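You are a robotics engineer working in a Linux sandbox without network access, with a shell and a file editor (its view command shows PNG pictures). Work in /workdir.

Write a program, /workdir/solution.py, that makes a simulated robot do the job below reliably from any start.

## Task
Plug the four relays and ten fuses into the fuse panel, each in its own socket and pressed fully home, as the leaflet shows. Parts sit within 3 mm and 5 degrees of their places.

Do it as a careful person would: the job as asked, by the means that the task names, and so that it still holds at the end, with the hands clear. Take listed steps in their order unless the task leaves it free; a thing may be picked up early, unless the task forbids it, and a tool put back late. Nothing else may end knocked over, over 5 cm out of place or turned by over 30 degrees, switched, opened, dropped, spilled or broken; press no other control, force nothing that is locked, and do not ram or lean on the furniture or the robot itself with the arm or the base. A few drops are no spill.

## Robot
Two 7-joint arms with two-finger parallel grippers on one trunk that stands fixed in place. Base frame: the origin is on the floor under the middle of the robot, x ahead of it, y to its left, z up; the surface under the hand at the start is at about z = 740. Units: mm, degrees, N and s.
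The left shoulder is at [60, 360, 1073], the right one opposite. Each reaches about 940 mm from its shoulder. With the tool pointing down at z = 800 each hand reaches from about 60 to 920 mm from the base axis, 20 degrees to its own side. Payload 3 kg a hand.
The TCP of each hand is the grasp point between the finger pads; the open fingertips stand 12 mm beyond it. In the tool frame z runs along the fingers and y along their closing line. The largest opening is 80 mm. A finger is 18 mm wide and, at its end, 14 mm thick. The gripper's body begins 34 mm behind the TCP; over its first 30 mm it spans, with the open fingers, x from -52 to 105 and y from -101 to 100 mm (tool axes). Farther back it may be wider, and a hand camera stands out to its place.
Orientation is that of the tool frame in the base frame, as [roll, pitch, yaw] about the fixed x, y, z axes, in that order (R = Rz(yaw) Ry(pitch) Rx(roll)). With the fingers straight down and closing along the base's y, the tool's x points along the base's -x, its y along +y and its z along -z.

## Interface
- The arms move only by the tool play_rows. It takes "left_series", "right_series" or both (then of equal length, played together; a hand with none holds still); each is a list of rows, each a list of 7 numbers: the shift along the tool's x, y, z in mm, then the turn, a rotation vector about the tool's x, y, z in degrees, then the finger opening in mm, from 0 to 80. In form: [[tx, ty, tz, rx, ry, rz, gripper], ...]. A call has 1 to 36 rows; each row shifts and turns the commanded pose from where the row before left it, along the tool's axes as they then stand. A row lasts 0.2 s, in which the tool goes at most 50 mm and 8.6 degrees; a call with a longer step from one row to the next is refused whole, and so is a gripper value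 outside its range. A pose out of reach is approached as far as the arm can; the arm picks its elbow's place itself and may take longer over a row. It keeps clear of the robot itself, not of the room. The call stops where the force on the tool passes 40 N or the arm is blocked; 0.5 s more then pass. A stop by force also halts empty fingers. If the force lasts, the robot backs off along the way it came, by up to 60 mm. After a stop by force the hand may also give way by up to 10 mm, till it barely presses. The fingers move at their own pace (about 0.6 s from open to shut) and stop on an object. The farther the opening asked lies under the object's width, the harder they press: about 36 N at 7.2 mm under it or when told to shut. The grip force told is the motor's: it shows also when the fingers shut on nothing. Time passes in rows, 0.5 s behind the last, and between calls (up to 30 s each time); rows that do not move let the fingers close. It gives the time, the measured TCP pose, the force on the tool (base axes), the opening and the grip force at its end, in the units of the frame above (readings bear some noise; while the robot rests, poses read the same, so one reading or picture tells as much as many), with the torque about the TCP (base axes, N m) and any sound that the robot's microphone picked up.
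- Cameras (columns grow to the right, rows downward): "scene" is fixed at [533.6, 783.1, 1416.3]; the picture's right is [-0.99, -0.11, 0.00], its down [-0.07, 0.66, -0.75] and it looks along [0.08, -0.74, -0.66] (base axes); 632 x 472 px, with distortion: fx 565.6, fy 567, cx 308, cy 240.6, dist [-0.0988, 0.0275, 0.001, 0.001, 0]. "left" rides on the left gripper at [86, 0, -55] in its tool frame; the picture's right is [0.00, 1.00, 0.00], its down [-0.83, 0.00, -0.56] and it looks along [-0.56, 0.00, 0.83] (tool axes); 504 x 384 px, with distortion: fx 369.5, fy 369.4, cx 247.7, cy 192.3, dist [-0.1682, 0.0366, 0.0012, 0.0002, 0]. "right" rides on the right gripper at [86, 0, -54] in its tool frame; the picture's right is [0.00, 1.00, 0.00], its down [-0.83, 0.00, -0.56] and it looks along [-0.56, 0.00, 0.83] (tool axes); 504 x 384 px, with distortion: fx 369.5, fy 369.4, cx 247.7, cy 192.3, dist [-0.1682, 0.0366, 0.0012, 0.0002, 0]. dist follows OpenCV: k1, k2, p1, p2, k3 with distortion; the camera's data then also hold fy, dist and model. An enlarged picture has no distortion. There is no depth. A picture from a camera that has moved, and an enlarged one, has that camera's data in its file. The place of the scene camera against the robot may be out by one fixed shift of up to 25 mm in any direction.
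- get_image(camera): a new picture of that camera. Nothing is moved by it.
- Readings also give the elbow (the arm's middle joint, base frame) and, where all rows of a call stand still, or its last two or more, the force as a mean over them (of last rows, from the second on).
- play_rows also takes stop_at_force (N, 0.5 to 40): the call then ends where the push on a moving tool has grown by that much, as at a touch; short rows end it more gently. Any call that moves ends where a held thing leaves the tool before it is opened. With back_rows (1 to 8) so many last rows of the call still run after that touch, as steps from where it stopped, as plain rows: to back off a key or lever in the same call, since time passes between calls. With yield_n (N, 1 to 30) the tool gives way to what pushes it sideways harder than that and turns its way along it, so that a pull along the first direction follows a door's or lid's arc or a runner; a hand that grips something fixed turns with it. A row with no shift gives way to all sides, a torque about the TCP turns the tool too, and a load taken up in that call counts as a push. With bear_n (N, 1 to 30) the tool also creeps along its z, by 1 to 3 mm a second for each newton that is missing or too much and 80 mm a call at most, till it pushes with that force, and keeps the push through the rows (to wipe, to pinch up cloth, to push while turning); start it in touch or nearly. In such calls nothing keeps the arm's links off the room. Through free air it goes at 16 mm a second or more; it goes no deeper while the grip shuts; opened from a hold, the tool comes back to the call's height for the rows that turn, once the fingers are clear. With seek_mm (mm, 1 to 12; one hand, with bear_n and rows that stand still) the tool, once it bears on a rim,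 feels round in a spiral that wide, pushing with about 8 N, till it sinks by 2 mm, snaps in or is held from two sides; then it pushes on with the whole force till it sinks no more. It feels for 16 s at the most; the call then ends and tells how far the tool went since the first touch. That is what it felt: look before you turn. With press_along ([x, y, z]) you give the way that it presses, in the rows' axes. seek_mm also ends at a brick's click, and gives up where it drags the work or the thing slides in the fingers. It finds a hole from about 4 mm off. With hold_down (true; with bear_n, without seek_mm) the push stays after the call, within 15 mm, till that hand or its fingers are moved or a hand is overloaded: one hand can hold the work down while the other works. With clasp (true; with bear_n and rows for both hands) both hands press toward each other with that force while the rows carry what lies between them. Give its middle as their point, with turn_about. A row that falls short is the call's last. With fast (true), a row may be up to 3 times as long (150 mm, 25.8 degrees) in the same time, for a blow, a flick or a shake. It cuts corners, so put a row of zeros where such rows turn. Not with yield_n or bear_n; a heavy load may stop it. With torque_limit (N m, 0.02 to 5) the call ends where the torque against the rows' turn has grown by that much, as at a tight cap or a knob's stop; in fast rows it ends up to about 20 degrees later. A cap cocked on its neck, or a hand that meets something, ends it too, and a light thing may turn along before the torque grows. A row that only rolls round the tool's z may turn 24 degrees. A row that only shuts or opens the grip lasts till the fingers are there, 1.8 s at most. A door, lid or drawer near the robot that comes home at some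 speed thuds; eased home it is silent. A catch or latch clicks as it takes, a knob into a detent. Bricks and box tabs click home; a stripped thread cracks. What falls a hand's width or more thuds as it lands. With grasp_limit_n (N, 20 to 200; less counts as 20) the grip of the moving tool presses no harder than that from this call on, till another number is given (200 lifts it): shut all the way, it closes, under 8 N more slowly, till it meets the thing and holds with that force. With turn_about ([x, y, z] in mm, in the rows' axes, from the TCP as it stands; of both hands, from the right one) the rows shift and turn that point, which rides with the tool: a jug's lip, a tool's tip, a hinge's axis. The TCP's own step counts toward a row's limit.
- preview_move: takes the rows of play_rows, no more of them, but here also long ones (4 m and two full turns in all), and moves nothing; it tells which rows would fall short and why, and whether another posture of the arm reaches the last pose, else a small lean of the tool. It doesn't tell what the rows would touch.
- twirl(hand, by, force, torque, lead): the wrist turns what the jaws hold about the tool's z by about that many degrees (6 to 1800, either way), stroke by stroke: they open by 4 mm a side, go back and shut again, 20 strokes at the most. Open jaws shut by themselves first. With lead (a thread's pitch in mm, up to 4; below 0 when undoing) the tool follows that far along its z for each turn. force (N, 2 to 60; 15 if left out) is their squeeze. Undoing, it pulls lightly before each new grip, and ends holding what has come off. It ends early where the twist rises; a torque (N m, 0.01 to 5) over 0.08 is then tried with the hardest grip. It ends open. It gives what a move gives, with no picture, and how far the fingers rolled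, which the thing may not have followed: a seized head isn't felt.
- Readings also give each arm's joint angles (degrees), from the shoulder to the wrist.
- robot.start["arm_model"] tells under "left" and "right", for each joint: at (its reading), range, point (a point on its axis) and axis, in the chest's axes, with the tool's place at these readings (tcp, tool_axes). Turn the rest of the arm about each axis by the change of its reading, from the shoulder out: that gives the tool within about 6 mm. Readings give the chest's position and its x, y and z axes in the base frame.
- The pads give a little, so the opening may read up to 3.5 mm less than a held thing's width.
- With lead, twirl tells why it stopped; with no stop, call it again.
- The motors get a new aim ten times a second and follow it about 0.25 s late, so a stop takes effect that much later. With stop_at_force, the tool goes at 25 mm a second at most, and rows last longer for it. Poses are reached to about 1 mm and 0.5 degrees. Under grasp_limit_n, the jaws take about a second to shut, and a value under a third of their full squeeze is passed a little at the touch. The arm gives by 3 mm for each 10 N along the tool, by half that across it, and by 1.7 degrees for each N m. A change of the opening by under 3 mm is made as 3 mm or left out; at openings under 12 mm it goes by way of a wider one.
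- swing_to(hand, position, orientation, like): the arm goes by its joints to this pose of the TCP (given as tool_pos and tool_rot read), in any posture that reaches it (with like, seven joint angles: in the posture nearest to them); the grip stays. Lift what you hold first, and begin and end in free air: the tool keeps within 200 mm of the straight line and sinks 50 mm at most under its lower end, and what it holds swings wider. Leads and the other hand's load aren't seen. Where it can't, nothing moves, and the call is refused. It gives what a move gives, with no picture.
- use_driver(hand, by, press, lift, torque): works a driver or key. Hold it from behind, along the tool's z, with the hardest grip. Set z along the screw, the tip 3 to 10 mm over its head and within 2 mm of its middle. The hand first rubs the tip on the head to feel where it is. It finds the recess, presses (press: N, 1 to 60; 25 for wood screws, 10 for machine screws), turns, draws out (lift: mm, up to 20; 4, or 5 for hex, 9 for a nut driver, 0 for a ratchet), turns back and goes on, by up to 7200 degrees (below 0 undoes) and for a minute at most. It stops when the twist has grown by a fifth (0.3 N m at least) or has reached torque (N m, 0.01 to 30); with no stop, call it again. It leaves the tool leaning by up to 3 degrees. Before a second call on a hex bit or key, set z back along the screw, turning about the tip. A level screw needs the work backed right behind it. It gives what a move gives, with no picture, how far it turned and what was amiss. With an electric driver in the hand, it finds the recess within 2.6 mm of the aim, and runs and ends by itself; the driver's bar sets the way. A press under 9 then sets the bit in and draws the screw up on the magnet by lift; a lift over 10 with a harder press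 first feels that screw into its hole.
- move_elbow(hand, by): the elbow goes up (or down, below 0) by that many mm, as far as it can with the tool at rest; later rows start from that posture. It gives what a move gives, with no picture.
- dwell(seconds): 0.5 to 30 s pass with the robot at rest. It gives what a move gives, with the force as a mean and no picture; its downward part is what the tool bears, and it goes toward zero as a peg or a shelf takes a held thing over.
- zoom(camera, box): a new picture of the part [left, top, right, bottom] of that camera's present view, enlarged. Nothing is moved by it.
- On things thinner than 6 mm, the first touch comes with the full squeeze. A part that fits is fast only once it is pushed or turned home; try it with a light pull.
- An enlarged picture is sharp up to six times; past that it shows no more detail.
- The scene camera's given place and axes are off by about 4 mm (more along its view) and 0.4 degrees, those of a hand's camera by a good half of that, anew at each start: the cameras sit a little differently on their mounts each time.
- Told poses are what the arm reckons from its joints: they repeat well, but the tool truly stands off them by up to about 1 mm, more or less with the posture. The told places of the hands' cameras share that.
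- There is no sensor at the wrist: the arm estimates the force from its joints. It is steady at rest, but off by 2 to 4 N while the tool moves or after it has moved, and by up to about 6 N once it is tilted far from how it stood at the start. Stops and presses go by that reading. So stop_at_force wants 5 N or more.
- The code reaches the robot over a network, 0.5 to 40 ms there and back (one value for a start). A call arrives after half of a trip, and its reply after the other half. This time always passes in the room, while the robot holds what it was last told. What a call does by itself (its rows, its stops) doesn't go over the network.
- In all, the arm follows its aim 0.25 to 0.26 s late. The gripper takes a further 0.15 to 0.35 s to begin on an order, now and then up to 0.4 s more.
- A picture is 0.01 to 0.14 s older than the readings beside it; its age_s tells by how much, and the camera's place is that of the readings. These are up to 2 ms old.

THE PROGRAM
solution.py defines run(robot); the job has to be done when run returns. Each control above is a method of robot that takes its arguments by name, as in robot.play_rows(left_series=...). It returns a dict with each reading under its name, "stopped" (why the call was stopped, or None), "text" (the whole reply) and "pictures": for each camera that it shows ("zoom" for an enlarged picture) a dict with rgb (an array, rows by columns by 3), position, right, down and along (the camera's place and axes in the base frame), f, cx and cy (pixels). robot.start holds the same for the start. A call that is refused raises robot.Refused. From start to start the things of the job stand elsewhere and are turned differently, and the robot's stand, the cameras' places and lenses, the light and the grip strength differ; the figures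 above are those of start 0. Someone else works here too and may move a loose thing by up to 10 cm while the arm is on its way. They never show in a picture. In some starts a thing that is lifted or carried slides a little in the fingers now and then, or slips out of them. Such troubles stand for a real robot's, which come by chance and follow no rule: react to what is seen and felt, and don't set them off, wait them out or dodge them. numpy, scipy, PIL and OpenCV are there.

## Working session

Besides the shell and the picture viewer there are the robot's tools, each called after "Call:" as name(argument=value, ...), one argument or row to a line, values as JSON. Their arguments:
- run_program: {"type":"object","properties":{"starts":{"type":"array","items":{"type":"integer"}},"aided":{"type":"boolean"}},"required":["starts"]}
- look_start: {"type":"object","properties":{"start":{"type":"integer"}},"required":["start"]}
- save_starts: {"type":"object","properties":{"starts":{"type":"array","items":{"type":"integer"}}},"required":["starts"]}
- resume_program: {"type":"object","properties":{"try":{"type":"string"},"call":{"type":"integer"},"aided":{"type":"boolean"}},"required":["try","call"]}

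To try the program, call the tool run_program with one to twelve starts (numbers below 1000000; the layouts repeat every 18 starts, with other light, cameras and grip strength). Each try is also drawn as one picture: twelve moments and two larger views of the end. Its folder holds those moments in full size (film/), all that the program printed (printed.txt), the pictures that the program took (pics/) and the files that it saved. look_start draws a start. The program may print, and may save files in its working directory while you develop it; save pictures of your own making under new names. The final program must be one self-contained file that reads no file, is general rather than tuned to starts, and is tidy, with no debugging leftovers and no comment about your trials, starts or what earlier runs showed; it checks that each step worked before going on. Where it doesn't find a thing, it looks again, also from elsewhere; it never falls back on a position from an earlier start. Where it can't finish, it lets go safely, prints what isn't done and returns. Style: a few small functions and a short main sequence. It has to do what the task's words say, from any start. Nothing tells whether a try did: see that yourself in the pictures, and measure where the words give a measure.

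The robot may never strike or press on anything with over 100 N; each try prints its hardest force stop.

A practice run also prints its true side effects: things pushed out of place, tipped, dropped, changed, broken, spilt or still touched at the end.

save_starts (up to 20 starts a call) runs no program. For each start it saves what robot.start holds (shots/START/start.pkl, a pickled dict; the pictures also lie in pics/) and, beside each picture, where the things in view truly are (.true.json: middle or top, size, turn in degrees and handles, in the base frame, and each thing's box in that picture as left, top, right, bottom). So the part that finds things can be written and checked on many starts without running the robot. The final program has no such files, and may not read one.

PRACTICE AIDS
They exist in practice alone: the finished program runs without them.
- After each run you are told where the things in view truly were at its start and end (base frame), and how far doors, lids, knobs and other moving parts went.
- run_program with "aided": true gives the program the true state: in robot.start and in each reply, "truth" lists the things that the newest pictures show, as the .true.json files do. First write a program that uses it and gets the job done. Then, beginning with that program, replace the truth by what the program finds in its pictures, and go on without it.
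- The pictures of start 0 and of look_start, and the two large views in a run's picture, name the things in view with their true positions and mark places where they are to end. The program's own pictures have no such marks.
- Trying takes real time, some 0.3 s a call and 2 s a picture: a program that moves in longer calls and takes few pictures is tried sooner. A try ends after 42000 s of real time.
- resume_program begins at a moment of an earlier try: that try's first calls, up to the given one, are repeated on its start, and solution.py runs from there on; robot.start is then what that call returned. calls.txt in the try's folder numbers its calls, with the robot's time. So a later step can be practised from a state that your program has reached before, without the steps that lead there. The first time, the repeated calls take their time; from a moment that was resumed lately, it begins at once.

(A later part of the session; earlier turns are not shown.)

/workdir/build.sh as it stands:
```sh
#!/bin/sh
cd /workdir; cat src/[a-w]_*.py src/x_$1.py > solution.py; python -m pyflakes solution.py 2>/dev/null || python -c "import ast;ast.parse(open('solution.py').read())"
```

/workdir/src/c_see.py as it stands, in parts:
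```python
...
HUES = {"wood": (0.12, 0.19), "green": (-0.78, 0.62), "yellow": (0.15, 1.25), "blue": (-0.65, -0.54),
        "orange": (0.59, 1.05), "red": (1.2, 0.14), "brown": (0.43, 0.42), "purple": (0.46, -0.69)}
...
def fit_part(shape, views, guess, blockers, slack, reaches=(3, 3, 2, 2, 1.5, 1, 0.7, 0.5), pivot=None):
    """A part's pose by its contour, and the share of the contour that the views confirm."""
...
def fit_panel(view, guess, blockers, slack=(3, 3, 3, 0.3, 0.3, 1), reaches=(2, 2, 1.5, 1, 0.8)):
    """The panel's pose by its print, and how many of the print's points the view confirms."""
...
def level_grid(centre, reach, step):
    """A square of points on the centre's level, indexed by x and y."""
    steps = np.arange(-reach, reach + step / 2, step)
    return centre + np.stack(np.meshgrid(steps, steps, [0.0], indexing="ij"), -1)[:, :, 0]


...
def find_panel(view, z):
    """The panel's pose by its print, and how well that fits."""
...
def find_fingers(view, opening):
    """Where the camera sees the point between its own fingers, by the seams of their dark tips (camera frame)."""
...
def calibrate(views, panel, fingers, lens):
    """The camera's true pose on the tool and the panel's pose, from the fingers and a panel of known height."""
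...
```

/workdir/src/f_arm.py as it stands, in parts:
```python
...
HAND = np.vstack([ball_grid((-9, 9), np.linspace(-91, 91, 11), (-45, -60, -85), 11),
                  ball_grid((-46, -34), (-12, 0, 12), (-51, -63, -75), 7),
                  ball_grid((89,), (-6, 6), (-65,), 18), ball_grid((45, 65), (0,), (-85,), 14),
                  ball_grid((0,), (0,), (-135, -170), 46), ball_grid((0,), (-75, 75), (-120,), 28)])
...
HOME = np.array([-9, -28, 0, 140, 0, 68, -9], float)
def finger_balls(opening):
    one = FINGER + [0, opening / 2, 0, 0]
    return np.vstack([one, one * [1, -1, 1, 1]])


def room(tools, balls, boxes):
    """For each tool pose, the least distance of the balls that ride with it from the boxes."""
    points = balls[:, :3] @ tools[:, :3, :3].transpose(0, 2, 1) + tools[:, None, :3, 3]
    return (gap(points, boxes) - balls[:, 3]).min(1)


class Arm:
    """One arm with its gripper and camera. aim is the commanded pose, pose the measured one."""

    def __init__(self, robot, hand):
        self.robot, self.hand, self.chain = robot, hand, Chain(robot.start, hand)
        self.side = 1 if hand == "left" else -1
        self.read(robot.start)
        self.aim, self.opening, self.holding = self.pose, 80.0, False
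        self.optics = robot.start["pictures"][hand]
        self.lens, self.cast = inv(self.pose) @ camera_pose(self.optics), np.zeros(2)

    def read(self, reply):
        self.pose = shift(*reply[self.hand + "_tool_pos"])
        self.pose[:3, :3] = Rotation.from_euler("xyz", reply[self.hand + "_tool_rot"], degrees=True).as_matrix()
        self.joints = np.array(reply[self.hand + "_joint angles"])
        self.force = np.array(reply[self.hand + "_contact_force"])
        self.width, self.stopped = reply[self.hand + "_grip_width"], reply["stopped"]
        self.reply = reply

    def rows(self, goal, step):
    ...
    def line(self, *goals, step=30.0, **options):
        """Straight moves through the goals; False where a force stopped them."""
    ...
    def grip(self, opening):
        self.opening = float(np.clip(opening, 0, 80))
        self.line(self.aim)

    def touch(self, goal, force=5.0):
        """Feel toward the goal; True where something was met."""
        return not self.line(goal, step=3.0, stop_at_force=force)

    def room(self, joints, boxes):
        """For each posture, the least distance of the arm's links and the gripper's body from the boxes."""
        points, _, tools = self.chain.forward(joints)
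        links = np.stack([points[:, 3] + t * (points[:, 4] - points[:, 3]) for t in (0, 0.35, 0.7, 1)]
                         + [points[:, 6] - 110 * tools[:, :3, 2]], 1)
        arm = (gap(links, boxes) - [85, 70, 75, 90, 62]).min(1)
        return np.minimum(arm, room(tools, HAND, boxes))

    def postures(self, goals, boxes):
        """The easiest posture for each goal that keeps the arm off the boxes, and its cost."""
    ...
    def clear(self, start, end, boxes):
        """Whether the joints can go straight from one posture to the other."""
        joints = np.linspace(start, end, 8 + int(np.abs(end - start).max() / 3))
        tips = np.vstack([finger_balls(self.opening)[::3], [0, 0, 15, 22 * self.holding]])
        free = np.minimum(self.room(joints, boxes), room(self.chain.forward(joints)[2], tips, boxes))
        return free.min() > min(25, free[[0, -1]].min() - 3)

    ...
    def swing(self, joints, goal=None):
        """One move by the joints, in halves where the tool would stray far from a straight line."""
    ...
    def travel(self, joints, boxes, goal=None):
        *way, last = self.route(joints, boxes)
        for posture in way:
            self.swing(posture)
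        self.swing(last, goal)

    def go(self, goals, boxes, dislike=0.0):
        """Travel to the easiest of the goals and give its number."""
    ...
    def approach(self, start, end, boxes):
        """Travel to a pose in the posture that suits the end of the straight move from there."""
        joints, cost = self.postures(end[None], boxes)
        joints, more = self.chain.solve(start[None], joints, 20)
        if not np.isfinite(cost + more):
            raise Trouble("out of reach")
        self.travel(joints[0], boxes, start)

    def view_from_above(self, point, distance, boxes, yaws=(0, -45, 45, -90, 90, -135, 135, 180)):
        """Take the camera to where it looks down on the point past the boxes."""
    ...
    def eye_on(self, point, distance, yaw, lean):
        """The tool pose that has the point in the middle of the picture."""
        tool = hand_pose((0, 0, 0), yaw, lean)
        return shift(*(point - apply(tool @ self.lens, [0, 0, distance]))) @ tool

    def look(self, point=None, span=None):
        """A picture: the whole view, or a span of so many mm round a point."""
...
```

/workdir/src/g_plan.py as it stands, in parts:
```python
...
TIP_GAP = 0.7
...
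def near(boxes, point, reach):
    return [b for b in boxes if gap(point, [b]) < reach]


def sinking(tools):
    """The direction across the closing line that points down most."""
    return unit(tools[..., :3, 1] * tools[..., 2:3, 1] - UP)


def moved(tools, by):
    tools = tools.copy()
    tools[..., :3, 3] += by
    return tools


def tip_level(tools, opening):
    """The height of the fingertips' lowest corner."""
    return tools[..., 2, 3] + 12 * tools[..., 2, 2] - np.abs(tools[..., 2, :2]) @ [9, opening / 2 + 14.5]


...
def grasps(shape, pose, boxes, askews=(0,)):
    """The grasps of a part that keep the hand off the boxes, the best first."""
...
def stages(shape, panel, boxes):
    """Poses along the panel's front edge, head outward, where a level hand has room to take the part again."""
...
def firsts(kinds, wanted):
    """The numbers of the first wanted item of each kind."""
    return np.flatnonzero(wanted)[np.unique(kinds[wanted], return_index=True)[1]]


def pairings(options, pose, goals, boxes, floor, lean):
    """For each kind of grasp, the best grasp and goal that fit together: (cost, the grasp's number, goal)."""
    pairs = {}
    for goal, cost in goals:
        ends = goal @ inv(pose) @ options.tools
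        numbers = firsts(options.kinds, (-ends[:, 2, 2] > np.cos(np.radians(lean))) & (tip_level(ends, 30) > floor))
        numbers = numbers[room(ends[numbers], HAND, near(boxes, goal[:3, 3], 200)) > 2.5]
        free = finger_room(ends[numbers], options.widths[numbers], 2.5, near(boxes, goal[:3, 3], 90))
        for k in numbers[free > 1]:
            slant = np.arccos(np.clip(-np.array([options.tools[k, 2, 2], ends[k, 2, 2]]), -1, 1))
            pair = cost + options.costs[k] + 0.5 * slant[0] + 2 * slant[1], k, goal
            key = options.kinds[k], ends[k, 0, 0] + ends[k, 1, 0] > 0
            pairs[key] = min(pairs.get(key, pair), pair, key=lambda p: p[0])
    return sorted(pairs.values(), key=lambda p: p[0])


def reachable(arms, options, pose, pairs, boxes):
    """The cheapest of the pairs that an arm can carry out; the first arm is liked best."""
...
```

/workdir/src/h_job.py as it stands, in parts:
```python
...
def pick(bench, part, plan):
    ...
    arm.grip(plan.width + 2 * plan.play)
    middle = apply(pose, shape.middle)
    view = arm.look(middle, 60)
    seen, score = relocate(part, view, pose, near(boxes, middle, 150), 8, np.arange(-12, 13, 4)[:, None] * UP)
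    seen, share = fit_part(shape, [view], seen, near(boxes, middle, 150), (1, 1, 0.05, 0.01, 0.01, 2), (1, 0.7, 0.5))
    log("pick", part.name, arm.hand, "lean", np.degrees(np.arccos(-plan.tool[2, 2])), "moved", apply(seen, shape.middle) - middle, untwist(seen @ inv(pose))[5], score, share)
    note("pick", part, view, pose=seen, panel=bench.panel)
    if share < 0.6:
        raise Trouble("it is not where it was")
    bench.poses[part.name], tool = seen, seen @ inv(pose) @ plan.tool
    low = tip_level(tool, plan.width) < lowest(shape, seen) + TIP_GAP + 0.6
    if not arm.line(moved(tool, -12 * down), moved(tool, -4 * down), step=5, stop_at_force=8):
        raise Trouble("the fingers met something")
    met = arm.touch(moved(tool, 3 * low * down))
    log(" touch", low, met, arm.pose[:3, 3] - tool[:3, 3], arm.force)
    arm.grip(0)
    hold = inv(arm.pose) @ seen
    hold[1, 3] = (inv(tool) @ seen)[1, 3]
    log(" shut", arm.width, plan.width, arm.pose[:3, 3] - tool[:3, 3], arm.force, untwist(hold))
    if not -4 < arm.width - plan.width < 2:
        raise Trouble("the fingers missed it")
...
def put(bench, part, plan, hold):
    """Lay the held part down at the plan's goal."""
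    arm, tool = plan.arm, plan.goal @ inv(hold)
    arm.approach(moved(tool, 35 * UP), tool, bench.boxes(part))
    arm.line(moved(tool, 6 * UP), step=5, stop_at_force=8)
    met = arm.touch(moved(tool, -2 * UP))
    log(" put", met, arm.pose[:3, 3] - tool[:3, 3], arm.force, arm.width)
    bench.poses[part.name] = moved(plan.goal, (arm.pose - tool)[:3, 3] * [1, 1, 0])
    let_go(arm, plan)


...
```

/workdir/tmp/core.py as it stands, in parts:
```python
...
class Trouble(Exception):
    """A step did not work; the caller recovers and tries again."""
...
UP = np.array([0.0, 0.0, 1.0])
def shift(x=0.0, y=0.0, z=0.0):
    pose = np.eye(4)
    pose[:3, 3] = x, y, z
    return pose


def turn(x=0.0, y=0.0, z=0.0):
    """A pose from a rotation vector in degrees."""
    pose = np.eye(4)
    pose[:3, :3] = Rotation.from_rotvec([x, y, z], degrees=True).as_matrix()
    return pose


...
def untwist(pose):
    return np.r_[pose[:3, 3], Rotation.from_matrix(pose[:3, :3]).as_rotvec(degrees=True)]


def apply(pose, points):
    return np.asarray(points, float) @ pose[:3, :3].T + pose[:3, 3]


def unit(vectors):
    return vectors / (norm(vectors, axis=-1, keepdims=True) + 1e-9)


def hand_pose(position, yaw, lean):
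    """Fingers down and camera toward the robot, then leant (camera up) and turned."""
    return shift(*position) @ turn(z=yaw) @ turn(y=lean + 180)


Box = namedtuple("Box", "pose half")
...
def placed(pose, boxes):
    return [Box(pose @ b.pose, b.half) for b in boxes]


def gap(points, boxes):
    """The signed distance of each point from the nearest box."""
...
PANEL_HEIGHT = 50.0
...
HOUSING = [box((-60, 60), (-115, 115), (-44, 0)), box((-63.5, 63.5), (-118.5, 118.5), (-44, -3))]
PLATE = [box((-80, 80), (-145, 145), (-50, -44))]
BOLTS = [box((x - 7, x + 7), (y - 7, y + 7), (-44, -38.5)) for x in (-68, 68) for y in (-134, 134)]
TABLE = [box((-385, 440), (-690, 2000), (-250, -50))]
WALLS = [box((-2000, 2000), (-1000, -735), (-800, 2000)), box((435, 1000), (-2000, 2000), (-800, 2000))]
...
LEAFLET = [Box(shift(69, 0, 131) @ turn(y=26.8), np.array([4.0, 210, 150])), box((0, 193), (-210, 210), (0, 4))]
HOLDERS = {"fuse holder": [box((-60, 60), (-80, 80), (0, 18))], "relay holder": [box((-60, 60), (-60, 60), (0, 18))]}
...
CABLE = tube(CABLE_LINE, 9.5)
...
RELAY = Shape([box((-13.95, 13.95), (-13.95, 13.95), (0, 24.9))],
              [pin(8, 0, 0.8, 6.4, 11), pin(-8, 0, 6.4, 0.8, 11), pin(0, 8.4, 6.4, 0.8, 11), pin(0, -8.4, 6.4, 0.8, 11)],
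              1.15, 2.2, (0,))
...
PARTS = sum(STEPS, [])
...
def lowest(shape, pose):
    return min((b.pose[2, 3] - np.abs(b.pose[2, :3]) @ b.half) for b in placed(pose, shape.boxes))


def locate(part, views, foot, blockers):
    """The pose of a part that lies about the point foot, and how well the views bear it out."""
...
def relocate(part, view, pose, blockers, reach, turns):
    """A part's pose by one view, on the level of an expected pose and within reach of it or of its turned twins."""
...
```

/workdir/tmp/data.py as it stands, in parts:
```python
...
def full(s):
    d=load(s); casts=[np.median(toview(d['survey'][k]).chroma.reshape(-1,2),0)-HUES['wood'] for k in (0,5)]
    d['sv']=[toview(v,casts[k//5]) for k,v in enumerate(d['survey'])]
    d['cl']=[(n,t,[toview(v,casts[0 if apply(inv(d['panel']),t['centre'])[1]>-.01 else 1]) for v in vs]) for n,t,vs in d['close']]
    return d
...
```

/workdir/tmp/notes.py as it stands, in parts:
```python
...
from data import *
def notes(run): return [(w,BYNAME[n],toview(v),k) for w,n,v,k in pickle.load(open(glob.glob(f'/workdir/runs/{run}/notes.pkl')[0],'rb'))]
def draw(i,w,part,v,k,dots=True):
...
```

Call:
run_program(
  starts=[15],
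)

```text
start 15: the program ran to its end; ended at 169 s after 100 calls; force stops 0; side effects: none; picture: runs/017_start15/film.png
truly, at the start (base frame, mm): black relay middle [531.0, 356.0, 754.0], turned -16.0 degrees; green relay middle [544.0, 122.0, 754.0], turned 120.0 degrees; grey relay middle [583.0, 196.0, 754.0], turned -75.0 degrees; yellow relay middle [843.0, 323.0, 754.0], turned -105.0 degrees; blue maxi fuse middle [530.0, -191.0, 744.0], turned 1.0 degrees; orange maxi fuse middle [528.0, 27.0, 744.0], turned 75.0 degrees; green maxi fuse middle [564.0, -297.0, 744.0], turned -12.0 degrees; red maxi fuse middle [860.0, -264.0, 744.0], turned 44.0 degrees; yellow blade fuse middle [797.0, -231.0, 743.0], turned 79.0 degrees; red blade fuse middle [610.0, 86.0, 749.0], turned 178.0 degrees; green blade fuse middle [794.0, -99.0, 743.0], turned -96.0 degrees; brown blade fuse middle [638.0, -389.0, 743.0], turned 169.0 degrees; blue blade fuse middle [494.0, -31.0, 743.0], turned 151.0 degrees; purple blade fuse middle [560.0, -77.0, 743.0], turned 76.0 degrees; fuse holder middle [685.0, -275.0, 749.0], turned -90.0 degrees; relay holder middle [685.0, 255.0, 749.0], turned -90.0 degrees
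truly, at the end (base frame, mm): black relay middle [531.0, 356.0, 754.0], turned -16.0 degrees; green relay middle [544.0, 122.0, 754.0], turned 120.0 degrees; grey relay middle [583.0, 196.0, 754.0], turned -75.0 degrees; yellow relay middle [843.0, 323.0, 754.0], turned -105.0 degrees; orange maxi fuse middle [528.0, 27.0, 744.0], turned 75.0 degrees; red maxi fuse middle [860.0, -264.0, 744.0], turned 44.0 degrees; red blade fuse middle [610.0, 86.0, 749.0], turned 178.0 degrees; green blade fuse middle [794.0, -99.0, 743.0], turned -96.0 degrees; blue blade fuse middle [494.0, -31.0, 743.0], turned 151.0 degrees; purple blade fuse middle [560.0, -77.0, 743.0], turned 76.0 degrees; fuse holder middle [685.0, -275.0, 749.0], turned -90.0 degrees; leaflet middle [937.0, 27.0, 873.0], turned -88.0 degrees; relay holder middle [685.0, 255.0, 749.0], turned -90.0 degrees
850 plain4 [-0.09 -0.11  0.01] [0.12 0.23 0.22] [-0.27 -0.03 -0.09 -0.01 -0.13  0.04  0.07 -0.27] [-0.44 -0.23  0.13 -0.07 -0.08  0.05 -0.47  0.2 ]
850 plain10 [-0.12 -0.06 -0.1 ] [0.11 0.24 0.26] [-0.07 -0.17 -0.14 -0.18  0.03  0.05 -0.3  -0.21] [ 0.36 -0.08  0.16  0.02 -0.07 -0.12 -0.49 -0.3 ]
850 slow4 [0.02 0.01 0.  ] [0.19 0.22 0.26] [ 0.2   0.27 -0.08 -0.24 -0.12 -0.13  0.27 -0.03] [ 0.26 -0.31 -0.11 -0.09 -0.09  0.23  0.34 -0.13]
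803 plain4 [ 0.29 -0.22  4.42] [0.22 0.3  0.07] [0.3  0.04 0.47 0.62 0.06 0.34 0.01 0.48] [ 0.25  0.14 -0.48 -0.46 -0.03 -0.63 -0.36 -0.18]
803 plain10 [ 0.35 -0.37  4.41] [0.26 0.24 0.09] [ 0.35  0.58  0.16  0.69 -0.11  0.27  0.64  0.21] [ 0.02 -0.72 -0.55 -0.29 -0.12 -0.26 -0.51 -0.55]
803 slow4 [0.05 0.04 4.41] [0.26 0.32 0.12] [ 0.44  0.35 -0.06  0.27 -0.34  0.08 -0.23 -0.12] [-0.36 -0.52  0.18  0.13  0.58  0.21  0.07  0.04]
stopped in row 12 (right hand): the force on the tool changed by as much as was asked; the commanded pose now lies on the row's line, as far along as the tool got [ 0.8 -2.6  1.3]
```

```bash
cd /workdir; python - <<'E'
p='src/f_arm.py'; s=open(p).read()
s=s.replace('''    def touch(self, goal, force=5.0):
        """Feel toward the goal; True where something was met."""
        return not self.line(goal, step=3.0, stop_at_force=force)
''','''    def touch(self, goal, force=6.0, step=2.0):
        """Feel toward the goal; True where something was met."""
        return not self.line(goal, step=step, stop_at_force=force)
''')
s=s.replace('''        self.reply = reply
''','''        self.heard = reply.get("heard")
''')
s=s.replace("self.aim, self.opening, self.holding = self.pose, 80.0, False","self.aim, self.opening, self.hold = self.pose, 80.0, None")
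s=s.replace("22 * self.holding]","22 * (self.hold is not None)]")
s=s.replace('"""One arm with its gripper and camera. aim is the commanded pose, pose the measured one."""',
 '"""An arm with gripper and camera: aim is its commanded pose, pose the measured one, hold that of a part in the tool frame."""')
open(p,'w').write(s)
p='src/g_plan.py'; s=open(p).read()
s=s.replace('''def pairings(options, pose, goals, boxes, floor, lean):''','''def pairings(options, pose, goals, boxes, suits):''')
s=s.replace('''        numbers = firsts(options.kinds, (-ends[:, 2, 2] > np.cos(np.radians(lean))) & (tip_level(ends, 30) > floor))
''','''        numbers = firsts(options.kinds, suits(ends))
''')
s=s.replace('''            pair = cost + options.costs[k] + 0.5 * slant[0] + 2 * slant[1], k, goal
''','''            pair = cost + options.costs[k] + 0.5 * slant[0] + 2 * slant[1] + goal[2, 2] * max(ends[k, 1, 0], 0), k, goal
''')
s+='''

def plan_way(arms, part, pose, panel, boxes):
    """How to take a part to its socket with its pins in the camera's sight, or else to the panel's edge."""
    options = grasps(part.shape, pose, boxes)
    if options is None or options.costs[0] > 2.5:
        options = grasps(part.shape, pose, boxes, (0, -10, 10, -20, 20))
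    if options is None:
        return None
    sockets = [(panel @ part.socket @ turn(z=angle), 0) for angle in part.shape.turns]
    for goals, suits in (
            (sockets, lambda ends: (ends[:, 2, 2] < -0.9) & (ends[:, 2, 0] < 0.1) & (tip_level(ends, 30) > panel[2, 3] + 2)),
            (stages(part.shape, panel, boxes), lambda ends: (ends[:, 2, 2] < -0.08) & (tip_level(ends, 30) > panel[2, 3]))):
        plan = reachable(arms, options, pose, pairings(options, pose, goals, boxes, suits), boxes)
        if plan:
            return plan


def plan_drag(arms, shape, pose, boxes):
    """An arm, its pose with shut fingertips on a part, and the way along which it can draw the part into the open."""
    middle, points = apply(pose, shape.middle), apply(pose, shape.edges[::5, :3])
    standing = [b for b in near(boxes, middle, 250) if b.pose[2, 3] + np.abs(b.pose[2, :3]) @ b.half > points[:, 2].min() + 2]
    ways = np.array([turn(z=angle)[:3, 0] * 55 for angle in range(0, 360, 15)])
    scrape = gap(points + np.linspace(0.1, 1, 10)[:, None, None, None] * ways[:, None], standing).min((0, 2))
    costs = (np.maximum(min(gap(points, standing).min(), 2) - scrape, 0) - np.minimum(gap(middle + ways, standing), 60) / 20
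             + np.maximum(np.abs(norm((middle + ways)[:, :2], axis=1) - 600) - 170, 0) / 15)
    choices = [(yaw, lean, x, y) for yaw in range(0, 360, 15) for y in (0, -9, 9)
               for lean, x in ((0, 0), (0, -6), (0, 6), (20, -8), (40, -8), (-20, 8))]
    tools = np.array([hand_pose((*middle[:2], points[:, 2].max()), yaw, lean) @ shift(-x, -y, -12) for yaw, lean, x, y in choices])
    dislike = np.abs(choices) @ [0, 1 / 40, 1 / 20, 1 / 10]
    for way in ways[np.argsort(costs)[:8]]:
        free = np.min([room(moved(tools, way * t), np.vstack([HAND, finger_balls(0)]), standing) for t in (0, 0.3, 0.6, 1)], 0)
        numbers = np.flatnonzero(free > 1.5)
        if len(numbers):
            totals = np.array([arm.postures(tools[numbers], boxes)[1] for arm in arms]) + dislike[numbers] + 3 / free[numbers]
            arm, best = np.unravel_index(totals.argmin(), totals.shape)
            if np.isfinite(totals.min()):
                return arms[arm], tools[numbers[best]], way
    raise Trouble("no hand gets at it")
'''
open(p,'w').write(s)
E
cat > src/h_bench.py <<'E'


# ---------------------------------------------------------------- what is known of the table

class Bench:
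    """The panel's pose, the boxes that stay, the parts' poses, and the two arms, of which only the first is at work."""

    def __init__(self, robot):
        self.arms = [Arm(robot, "right"), Arm(robot, "left")]
        self.panel, self.fixed, self.poses = None, [], {}

    def boxes(self, but=None):
        """All that is in the way, except for one part."""
        others = [part for part in PARTS if part is not but and part.name in self.poses]
        return sum((placed(self.poses[part.name], part.shape.boxes) for part in others), self.fixed)

    def use(self, arm):
        if arm is not self.arms[0]:
            self.arms[0].travel(HOME, self.boxes())
            self.arms.reverse()
        return arm

    def arm_for(self, point):
        return self.use(max(self.arms, key=lambda arm: arm.side * point[1] + 60 * (arm is self.arms[0])))

    def ground(self, points):
        """The points, each put on the highest level top that is under it."""
        levels = np.full(points.shape[:-1], self.panel[2, 3] - PANEL_HEIGHT)
        for b in self.fixed:
            top = b.pose[2, 3] + b.half[2]
            if b.half[:2].min() > 30 and top < self.panel[2, 3] + 1:
                over = (np.abs((points - b.pose[:3, 3]) @ b.pose[:3, :2]) < b.half[:2]).all(-1)
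                levels = np.maximum(levels, top * over)
        return np.concatenate([points[..., :2], levels[..., None]], -1)


def settled(shape, pose, boxes):
    """A pose that is nearly level, set exactly level on what is under it."""
    axis = np.abs(pose[2, :3]).argmax()
    if abs(pose[2, axis]) < 0.997:
        return pose
    middle = apply(pose, shape.middle)
    pose = shift(*middle) @ turn(*np.degrees(np.cross(pose[:3, axis] * np.sign(pose[2, axis]), UP))) @ shift(*-middle) @ pose
    tops = np.array([b.pose[2, 3] + b.half[2] for b in near(boxes, middle, shape.radius)] + [0.0]) - lowest(shape, pose)
    drop = tops[np.abs(tops).argmin()]
    return shift(z=drop) @ pose if abs(drop) < 2 else pose


def inspect(bench, part, point):
    """Look at a part from two sides and note its pose."""
    boxes, arm, views = bench.boxes(part), bench.arm_for(point), []
    for yaws in ((-45, -20, -70, -110), (45, 20, 70, 110)):
        arm.view_from_above(point, 190, boxes, yaws)
        views.append(arm.look(point, 90))
    pose, score, share = locate(part, views, bench.ground(point), near(boxes, point, 200))
    bench.poses[part.name] = settled(part.shape, pose, bench.fixed)
    log("inspect", part.name, apply(pose, part.shape.middle), pose[2, :3], score, share)
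    for view in views: note("inspect", part, view, pose=pose, panel=bench.panel)
E
rm src/h_job.py; cat > src/j_job.py <<'E'


# ---------------------------------------------------------------- handling the parts

SEARCH = [(0, 0), (0, 0), (0, 0.8), (0, -0.8), (0.9, 0), (-0.9, 0), (0, 1.5), (0, -1.5)]


def check_grip(arm, plan):
    if not -4 < arm.width - plan.width < 2:
        log("  width", arm.width, plan.width)
        raise Trouble("it is not well between the fingers")


def pick(bench, part, plan):
    """Look once more where the part lies, grasp it and lift it."""
    arm, shape, pose = bench.use(plan.arm), part.shape, bench.poses[part.name]
    down, middle = sinking(plan.tool), apply(pose, shape.middle)
    boxes = near(bench.boxes(part), middle, 150)
    arm.approach(moved(plan.tool, -12 * down) @ shift(z=-45), plan.tool, bench.boxes())
    arm.grip(plan.width + 2 * plan.play)
    view = arm.look(middle, 60)
    seen, score = relocate(part, view, pose, boxes, 8, np.arange(-12, 13, 4)[:, None] * UP)
    seen, share = fit_part(shape, [view], seen, boxes, (1, 1, 0.05, 0.01, 0.01, 2), (1, 0.7, 0.5))
    log("pick", part.name, arm.hand, "lean", np.degrees(np.arccos(-plan.tool[2, 2])), "w", plan.width, "moved", apply(seen, shape.middle) - middle, untwist(seen @ inv(pose))[5], score, share)
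    note("pick", part, view, pose=seen, panel=bench.panel)
    if share < 0.6:
        raise Trouble("it is not where it was")
    bench.poses[part.name], tool = seen, seen @ inv(pose) @ plan.tool
    low = tip_level(tool, plan.width) < lowest(shape, seen) + TIP_GAP + 0.6
    if not arm.line(moved(tool, -12 * down), moved(tool, -4 * down), step=5, stop_at_force=9):
        raise Trouble("the fingers met something")
    met = arm.touch(moved(tool, 3 * low * down))
    log(" touch", low, met, arm.pose[:3, 3] - tool[:3, 3])
    arm.grip(0)
    arm.hold = inv(arm.pose) @ seen
    arm.hold[1, 3] = (inv(tool) @ seen)[1, 3]
    log(" shut", arm.width, untwist(arm.hold)[:3])
    check_grip(arm, plan)
    arm.line(moved(arm.aim, -8 * down), moved(arm.aim, -45 * down), step=15)
    check_grip(arm, plan)


def let_go(arm):
    arm.hold = None
    arm.grip(arm.width + 6)
    arm.line(moved(arm.aim, 10 * UP), moved(arm.aim, 45 * UP))


def put(bench, part, plan):
    """Lay the held part down at the plan's goal."""
    arm, tool = plan.arm, plan.goal @ inv(plan.arm.hold)
    arm.approach(moved(tool, 35 * UP), tool, bench.boxes(part))
    check_grip(arm, plan)
    met = arm.touch(moved(tool, 7 * UP), 9, 5) or arm.touch(moved(tool, -3 * UP))
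    log(" put", met, arm.pose[:3, 3] - tool[:3, 3], arm.width)
    bench.poses[part.name] = moved(plan.goal, (arm.pose - tool)[:3, 3] * [1, 1, 0])
    let_go(arm)


def sight(bench, part, arm, goal):
    """From a picture of the held part with its pins on the panel: renew its pose in the hand, and give the socket's pose."""
    shape, held, boxes = part.shape, arm.pose @ arm.hold, near(bench.boxes(part), goal[:3, 3], 150)
    tips = -shape.pin * UP
    view = arm.look(apply(held, tips / 2), 55)
    panel, printed, count = fit_panel(view, bench.panel, boxes + placed(held, shape.boxes), (0.7, 0.7, 0.2, 0.05, 0.05, 0.2), (1.2, 1, 0.8, 0.5))
    socket, closing = panel @ inv(bench.panel) @ goal, arm.pose[:3, 1]
    held = shift(z=-lowest(shape, inv(socket) @ held)) @ held
    tries = []
    for reach, tilts, slack in ((2, [0], 0.3), (6, range(-20, 21, 4), 3)):
        seen, score = relocate(part, view, held, boxes, reach, np.outer(tilts, closing))
        seen = shift(z=-lowest(shape, inv(socket) @ seen)) @ seen
        seen, share = fit_part(shape, [view], seen, boxes, np.r_[1, 1, 0.03, 0.3 + slack * np.abs(closing)], (1, 0.7, 0.5, 0.3), tips)
        log(" sight", untwist(inv(bench.panel) @ panel)[:3], printed, count, "part", untwist(inv(arm.pose @ arm.hold) @ seen), score, share)
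        tries.append((share - slack / 30, seen))
        if share > 0.8:
            break
    share, seen = max(tries, key=lambda found: found[0])
    note("sight", part, view, pose=seen, panel=panel, held=held, arm=arm.pose, panel0=bench.panel, goal=goal)
    if share < 0.4:
        raise Trouble("it has shifted in the fingers")
    arm.hold = inv(arm.pose) @ seen
    return socket


def plug(bench, part, plan):
    """Set the held part's pins down beside their slots, look, feel them into the slots and push the part in."""
    arm, pin, tool = plan.arm, part.shape.pin, plan.goal @ inv(plan.arm.hold)
    beside = moved(tool, pin * UP - 3.5 * unit(tool[:3, 0] * [1, 1, 0]))
    arm.approach(moved(beside, 30 * UP), tool, bench.boxes(part))
    check_grip(arm, plan)
    if not (arm.touch(moved(beside, 7 * UP), 9, 5) or arm.touch(moved(beside, -6 * UP))):
        raise Trouble("its pins do not meet the panel")
    log(" ref", (arm.pose - beside)[:3, 3], arm.force)
    socket = sight(bench, part, arm, plan.goal)
    for offset in SEARCH:
        tool = socket @ shift(*offset) @ inv(arm.hold)
        arm.line(moved(arm.aim, (tool[2, 3] + pin + 3 - arm.aim[2, 3]) * UP), moved(tool, (pin + 3) * UP), step=3)
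        met = arm.touch(tool, 10, 1.2)
        log(" probe", offset, untwist(inv(socket) @ arm.pose @ arm.hold)[:2], "depth", tool[2, 3] + pin - arm.pose[2, 3], met, arm.force)
        if arm.pose[2, 3] < tool[2, 3] + pin - 1:
            break
    else:
        raise Trouble("its pins do not find their slots")
    met = arm.touch(moved(arm.aim, (tool[2, 3] - 12 - arm.aim[2, 3]) * UP), 30, 1.5)
    log(" push", untwist(inv(socket) @ arm.pose @ arm.hold), met, arm.force, arm.heard, arm.width)
    bench.poses[part.name] = socket
    let_go(arm)


def press(bench, part):
    """Press on a plugged part's head with shut fingertips, and feel whether it is home."""
    arm, socket = bench.arms[0], bench.poses[part.name]
    tool = hand_pose(apply(socket, (part.shape.height + 12) * UP), np.degrees(np.arctan2(-arm.aim[0, 1], arm.aim[1, 1])), 0)
    arm.grip(0)
    arm.line(moved(tool, (part.shape.pin + 8) * UP))
    for force in (25, 34):
        arm.touch(moved(tool, -13 * UP), force)
        proud = arm.pose[2, 3] - tool[2, 3]
        log(" press", proud, arm.force, arm.heard)
        if proud < 0.7:
            break
    arm.line(moved(arm.aim, 50 * UP))
    note("done", part, arm.look(socket[:3, 3], 60), pose=socket, panel=bench.panel)
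    if not -2 < proud < 0.9:
        raise Trouble("it is not home")


def drag(bench, part):
    """Draw a part that the fingers can't take toward the open table."""
    arm, tool, way = plan_drag(bench.arms, part.shape, bench.poses[part.name], bench.boxes(part))
    bench.use(arm).approach(moved(tool, 45 * UP), tool, bench.boxes())
    arm.grip(0)
    met = arm.touch(moved(tool, 6 * UP), 9, 5) or arm.touch(moved(tool, -4 * UP))
    log("drag", part.name, arm.hand, untwist(tool), way, met, (arm.pose - tool)[:3, 3])
    arm.line(moved(arm.aim, -2 * UP), moved(arm.aim, way - 2 * UP), step=4, stop_at_force=20)
    log(" dragged", (arm.pose - tool)[:3, 3], arm.force, arm.stopped)
    bench.poses[part.name] = moved(bench.poses[part.name], (arm.pose - tool)[:3, 3] * [1, 1, 0])
    arm.line(moved(arm.aim, 50 * UP))


def set_down(bench, part):
    """Lay the held part on a free spot of the table."""
    arm, boxes = bench.arms[0], bench.boxes(part)
    spots = level_grid(apply(bench.panel, [-190, arm.side * 60, 20 - PANEL_HEIGHT]), 70, 10).reshape(-1, 3)
    spot = spots[gap(spots, [b for b in boxes if b.half.max() < 200]).argmax()]
    tools = np.array([hand_pose(spot + 50 * UP, yaw, lean) for yaw in range(-90, 91, 45) for lean in (0, 25, 50)])
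    arm.go(tools, boxes, 4 * np.abs((tools @ arm.hold)[:, 2, 2]))
    arm.touch(moved(arm.aim, -70 * UP), 7, 3)
    bench.poses[part.name] = arm.pose @ arm.hold
    let_go(arm)


def recover(bench, part):
    """After trouble, rise and empty the hand."""
    arm = bench.arms[0]
    if arm.hold is not None and arm.width < 3:
        arm.hold = None
    arm.line(moved(arm.aim, 40 * UP), step=15)
    if arm.hold is not None:
        set_down(bench, part)


def advance(bench, part, stuck):
    """Take a part one step on its way; True once it is home."""
    plan = None if stuck else plan_way(bench.arms, part, bench.poses[part.name], bench.panel, bench.boxes(part))
    if plan is None:
        drag(bench, part)
        find(bench, part)
        return False
    pick(bench, part, plan)
    if plan.goal[2, 2] < 0.9:
        put(bench, part, plan)
        if part.shape is RELAY:
            inspect(bench, part, apply(bench.poses[part.name], part.shape.middle))
        return False
    plug(bench, part, plan)
    press(bench, part)
    return True


def fit_in(bench, part, refused):
    """Get one part home, starting afresh after each trouble; True where that worked."""
    troubles, lost = 0, part.name not in bench.poses
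    for _ in range(14):
        try:
            if lost:
                recover(bench, part)
                find(bench, part)
            stuck, lost = lost and troubles % 3 == 0 and troubles > 0, False
            if advance(bench, part, stuck):
                return True
        except (Trouble, refused) as trouble:
            print(f"{part.name}: {trouble}")
            troubles, lost = troubles + 1, True
    return False
E
cat > src/x_aided.py <<'E'

import pickle, time, traceback
NOTES=[]; TRUTH={}
def log(*a):
    print(*[np.round(x,2) if isinstance(x,(float,np.ndarray,np.floating)) else x for x in a])
def keep(v):
    d=dict(v.__dict__); [d.pop(k) for k in ('tone','chroma','light')]; d['fingers']=[tuple(b) for b in d['fingers']]; return d
def note(what,part,view,**k):
    NOTES.append((what,part.name,keep(view),k))
def find(bench,part):
    p=np.array(TRUTH[part.name]['centre']); a=bench.arm_for(p)
    a.view_from_above(p,300,bench.boxes(part)); a.look()
    inspect(bench,part,np.array(TRUTH[part.name]['centre']))
def setup(robot):
    np.set_printoptions(precision=2,suppress=True,linewidth=200)
    truth=TRUTH; truth.update({t['name']:t for t in robot.start['truth']})
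    z=robot.zoom
    def zoom(**k):
        r=z(**k)
        for t in r.get('truth',[]): truth[t['name']]=t
        return r
    robot.zoom=zoom
    bench=Bench(robot); bench.arms[1].swing(HOME)
    a=bench.arms[0]
    a.go([a.eye_on(np.array([660,20,790.]),350,0,12)],[])
    v=a.look(); panel,sc=find_panel(v,790)
    bench.panel=panel=shift(*panel[:3,3])@turn(z=untwist(panel)[5])
    bench.fixed=boxes=placed(panel,HOUSING+TABLE+CABLE+WALLS)+placed(panel@shift(170,0,-50),[Box(LEAFLET[0].pose,np.array([4.,400,150]))])
    for a in list(bench.arms):
        bench.use(a)
        a.go([hand_pose(apply(panel,[-30,a.side*30,12+14]),0,0)],boxes)
        a.grip(20)
        t=a.touch(shift(z=-28)@a.aim)
        panel[2,3]=a.pose[2,3]-12
        a.opening=80.
        a.line(shift(z=50)@a.pose)
        views=[]
        for yaw,lean in ((0,20),(-70,5),(70,0)):
            p=apply(panel,[0,a.side*30,0])
            a.go([a.eye_on(p,210,yaw*a.side*f,lean-l) for f in (1,.6) for l in (0,15)],boxes,np.arange(4)*.3); views.append(a.look(p,170))
        a.lens,panel=calibrate(views,panel,find_fingers(a.look(a.pose[:3,3],110),a.width),a.lens); log('cal',untwist(a.lens),untwist(panel))
        for x,y in ((-170,130),(-170,370),(100,370)):
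            a.go([a.eye_on(apply(panel,[x,a.side*y,-50]),380,0,l) for l in (20,10,0)],boxes,np.arange(3)*.3); v=a.look()
            if y==130: a.cast=np.median(v.chroma.reshape(-1,2),0)-HUES['wood']
    bench.panel=panel
    b=placed(panel,HOUSING+PLATE+BOLTS+TABLE+WALLS+CABLE)
    t=truth['leaflet'] if 'leaflet' in truth else None
    b+=placed(shift(*t['centre'])@turn(z=t['yaw']+90)@shift(-96.5,0,-133),LEAFLET) if t else boxes[-1:]
    for n in HOLDERS: t=truth[n]; b+=placed(shift(*t['centre'])@turn(z=t['yaw']+90)@shift(z=-9),HOLDERS[n])
    bench.fixed=b
    for part in PARTS:
        if part.name in truth: bench.poses[part.name]=shift(*truth[part.name]['centre'])@turn(x=90)@shift(*-part.shape.middle)
    return bench,truth
def run(robot):
    bench,truth=setup(robot)
    for part in sorted(PARTS,key=lambda p:-truth[p.name]['centre'][1] if p.name in truth else 0):
        if part.name in truth: inspect(bench,part,np.array(truth[part.name]['centre']))
    res=[]
    for part in PARTS:
        try: res.append(fit_in(bench,part,robot.Refused))
        except Exception as e:
            log('CRASH',part.name,repr(e),traceback.format_exc()[-400:]); a=bench.arms[0]; a.hold=None; a.grip(45); a.line(moved(a.pose,60*UP)); res.append(False)
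        pickle.dump(NOTES,open('notes.pkl','wb'))
    bench.arms[0].travel(HOME,bench.boxes())
    print('\n'*40,np.int32(res))
E
./build.sh aided
```

```text
(no output)
```

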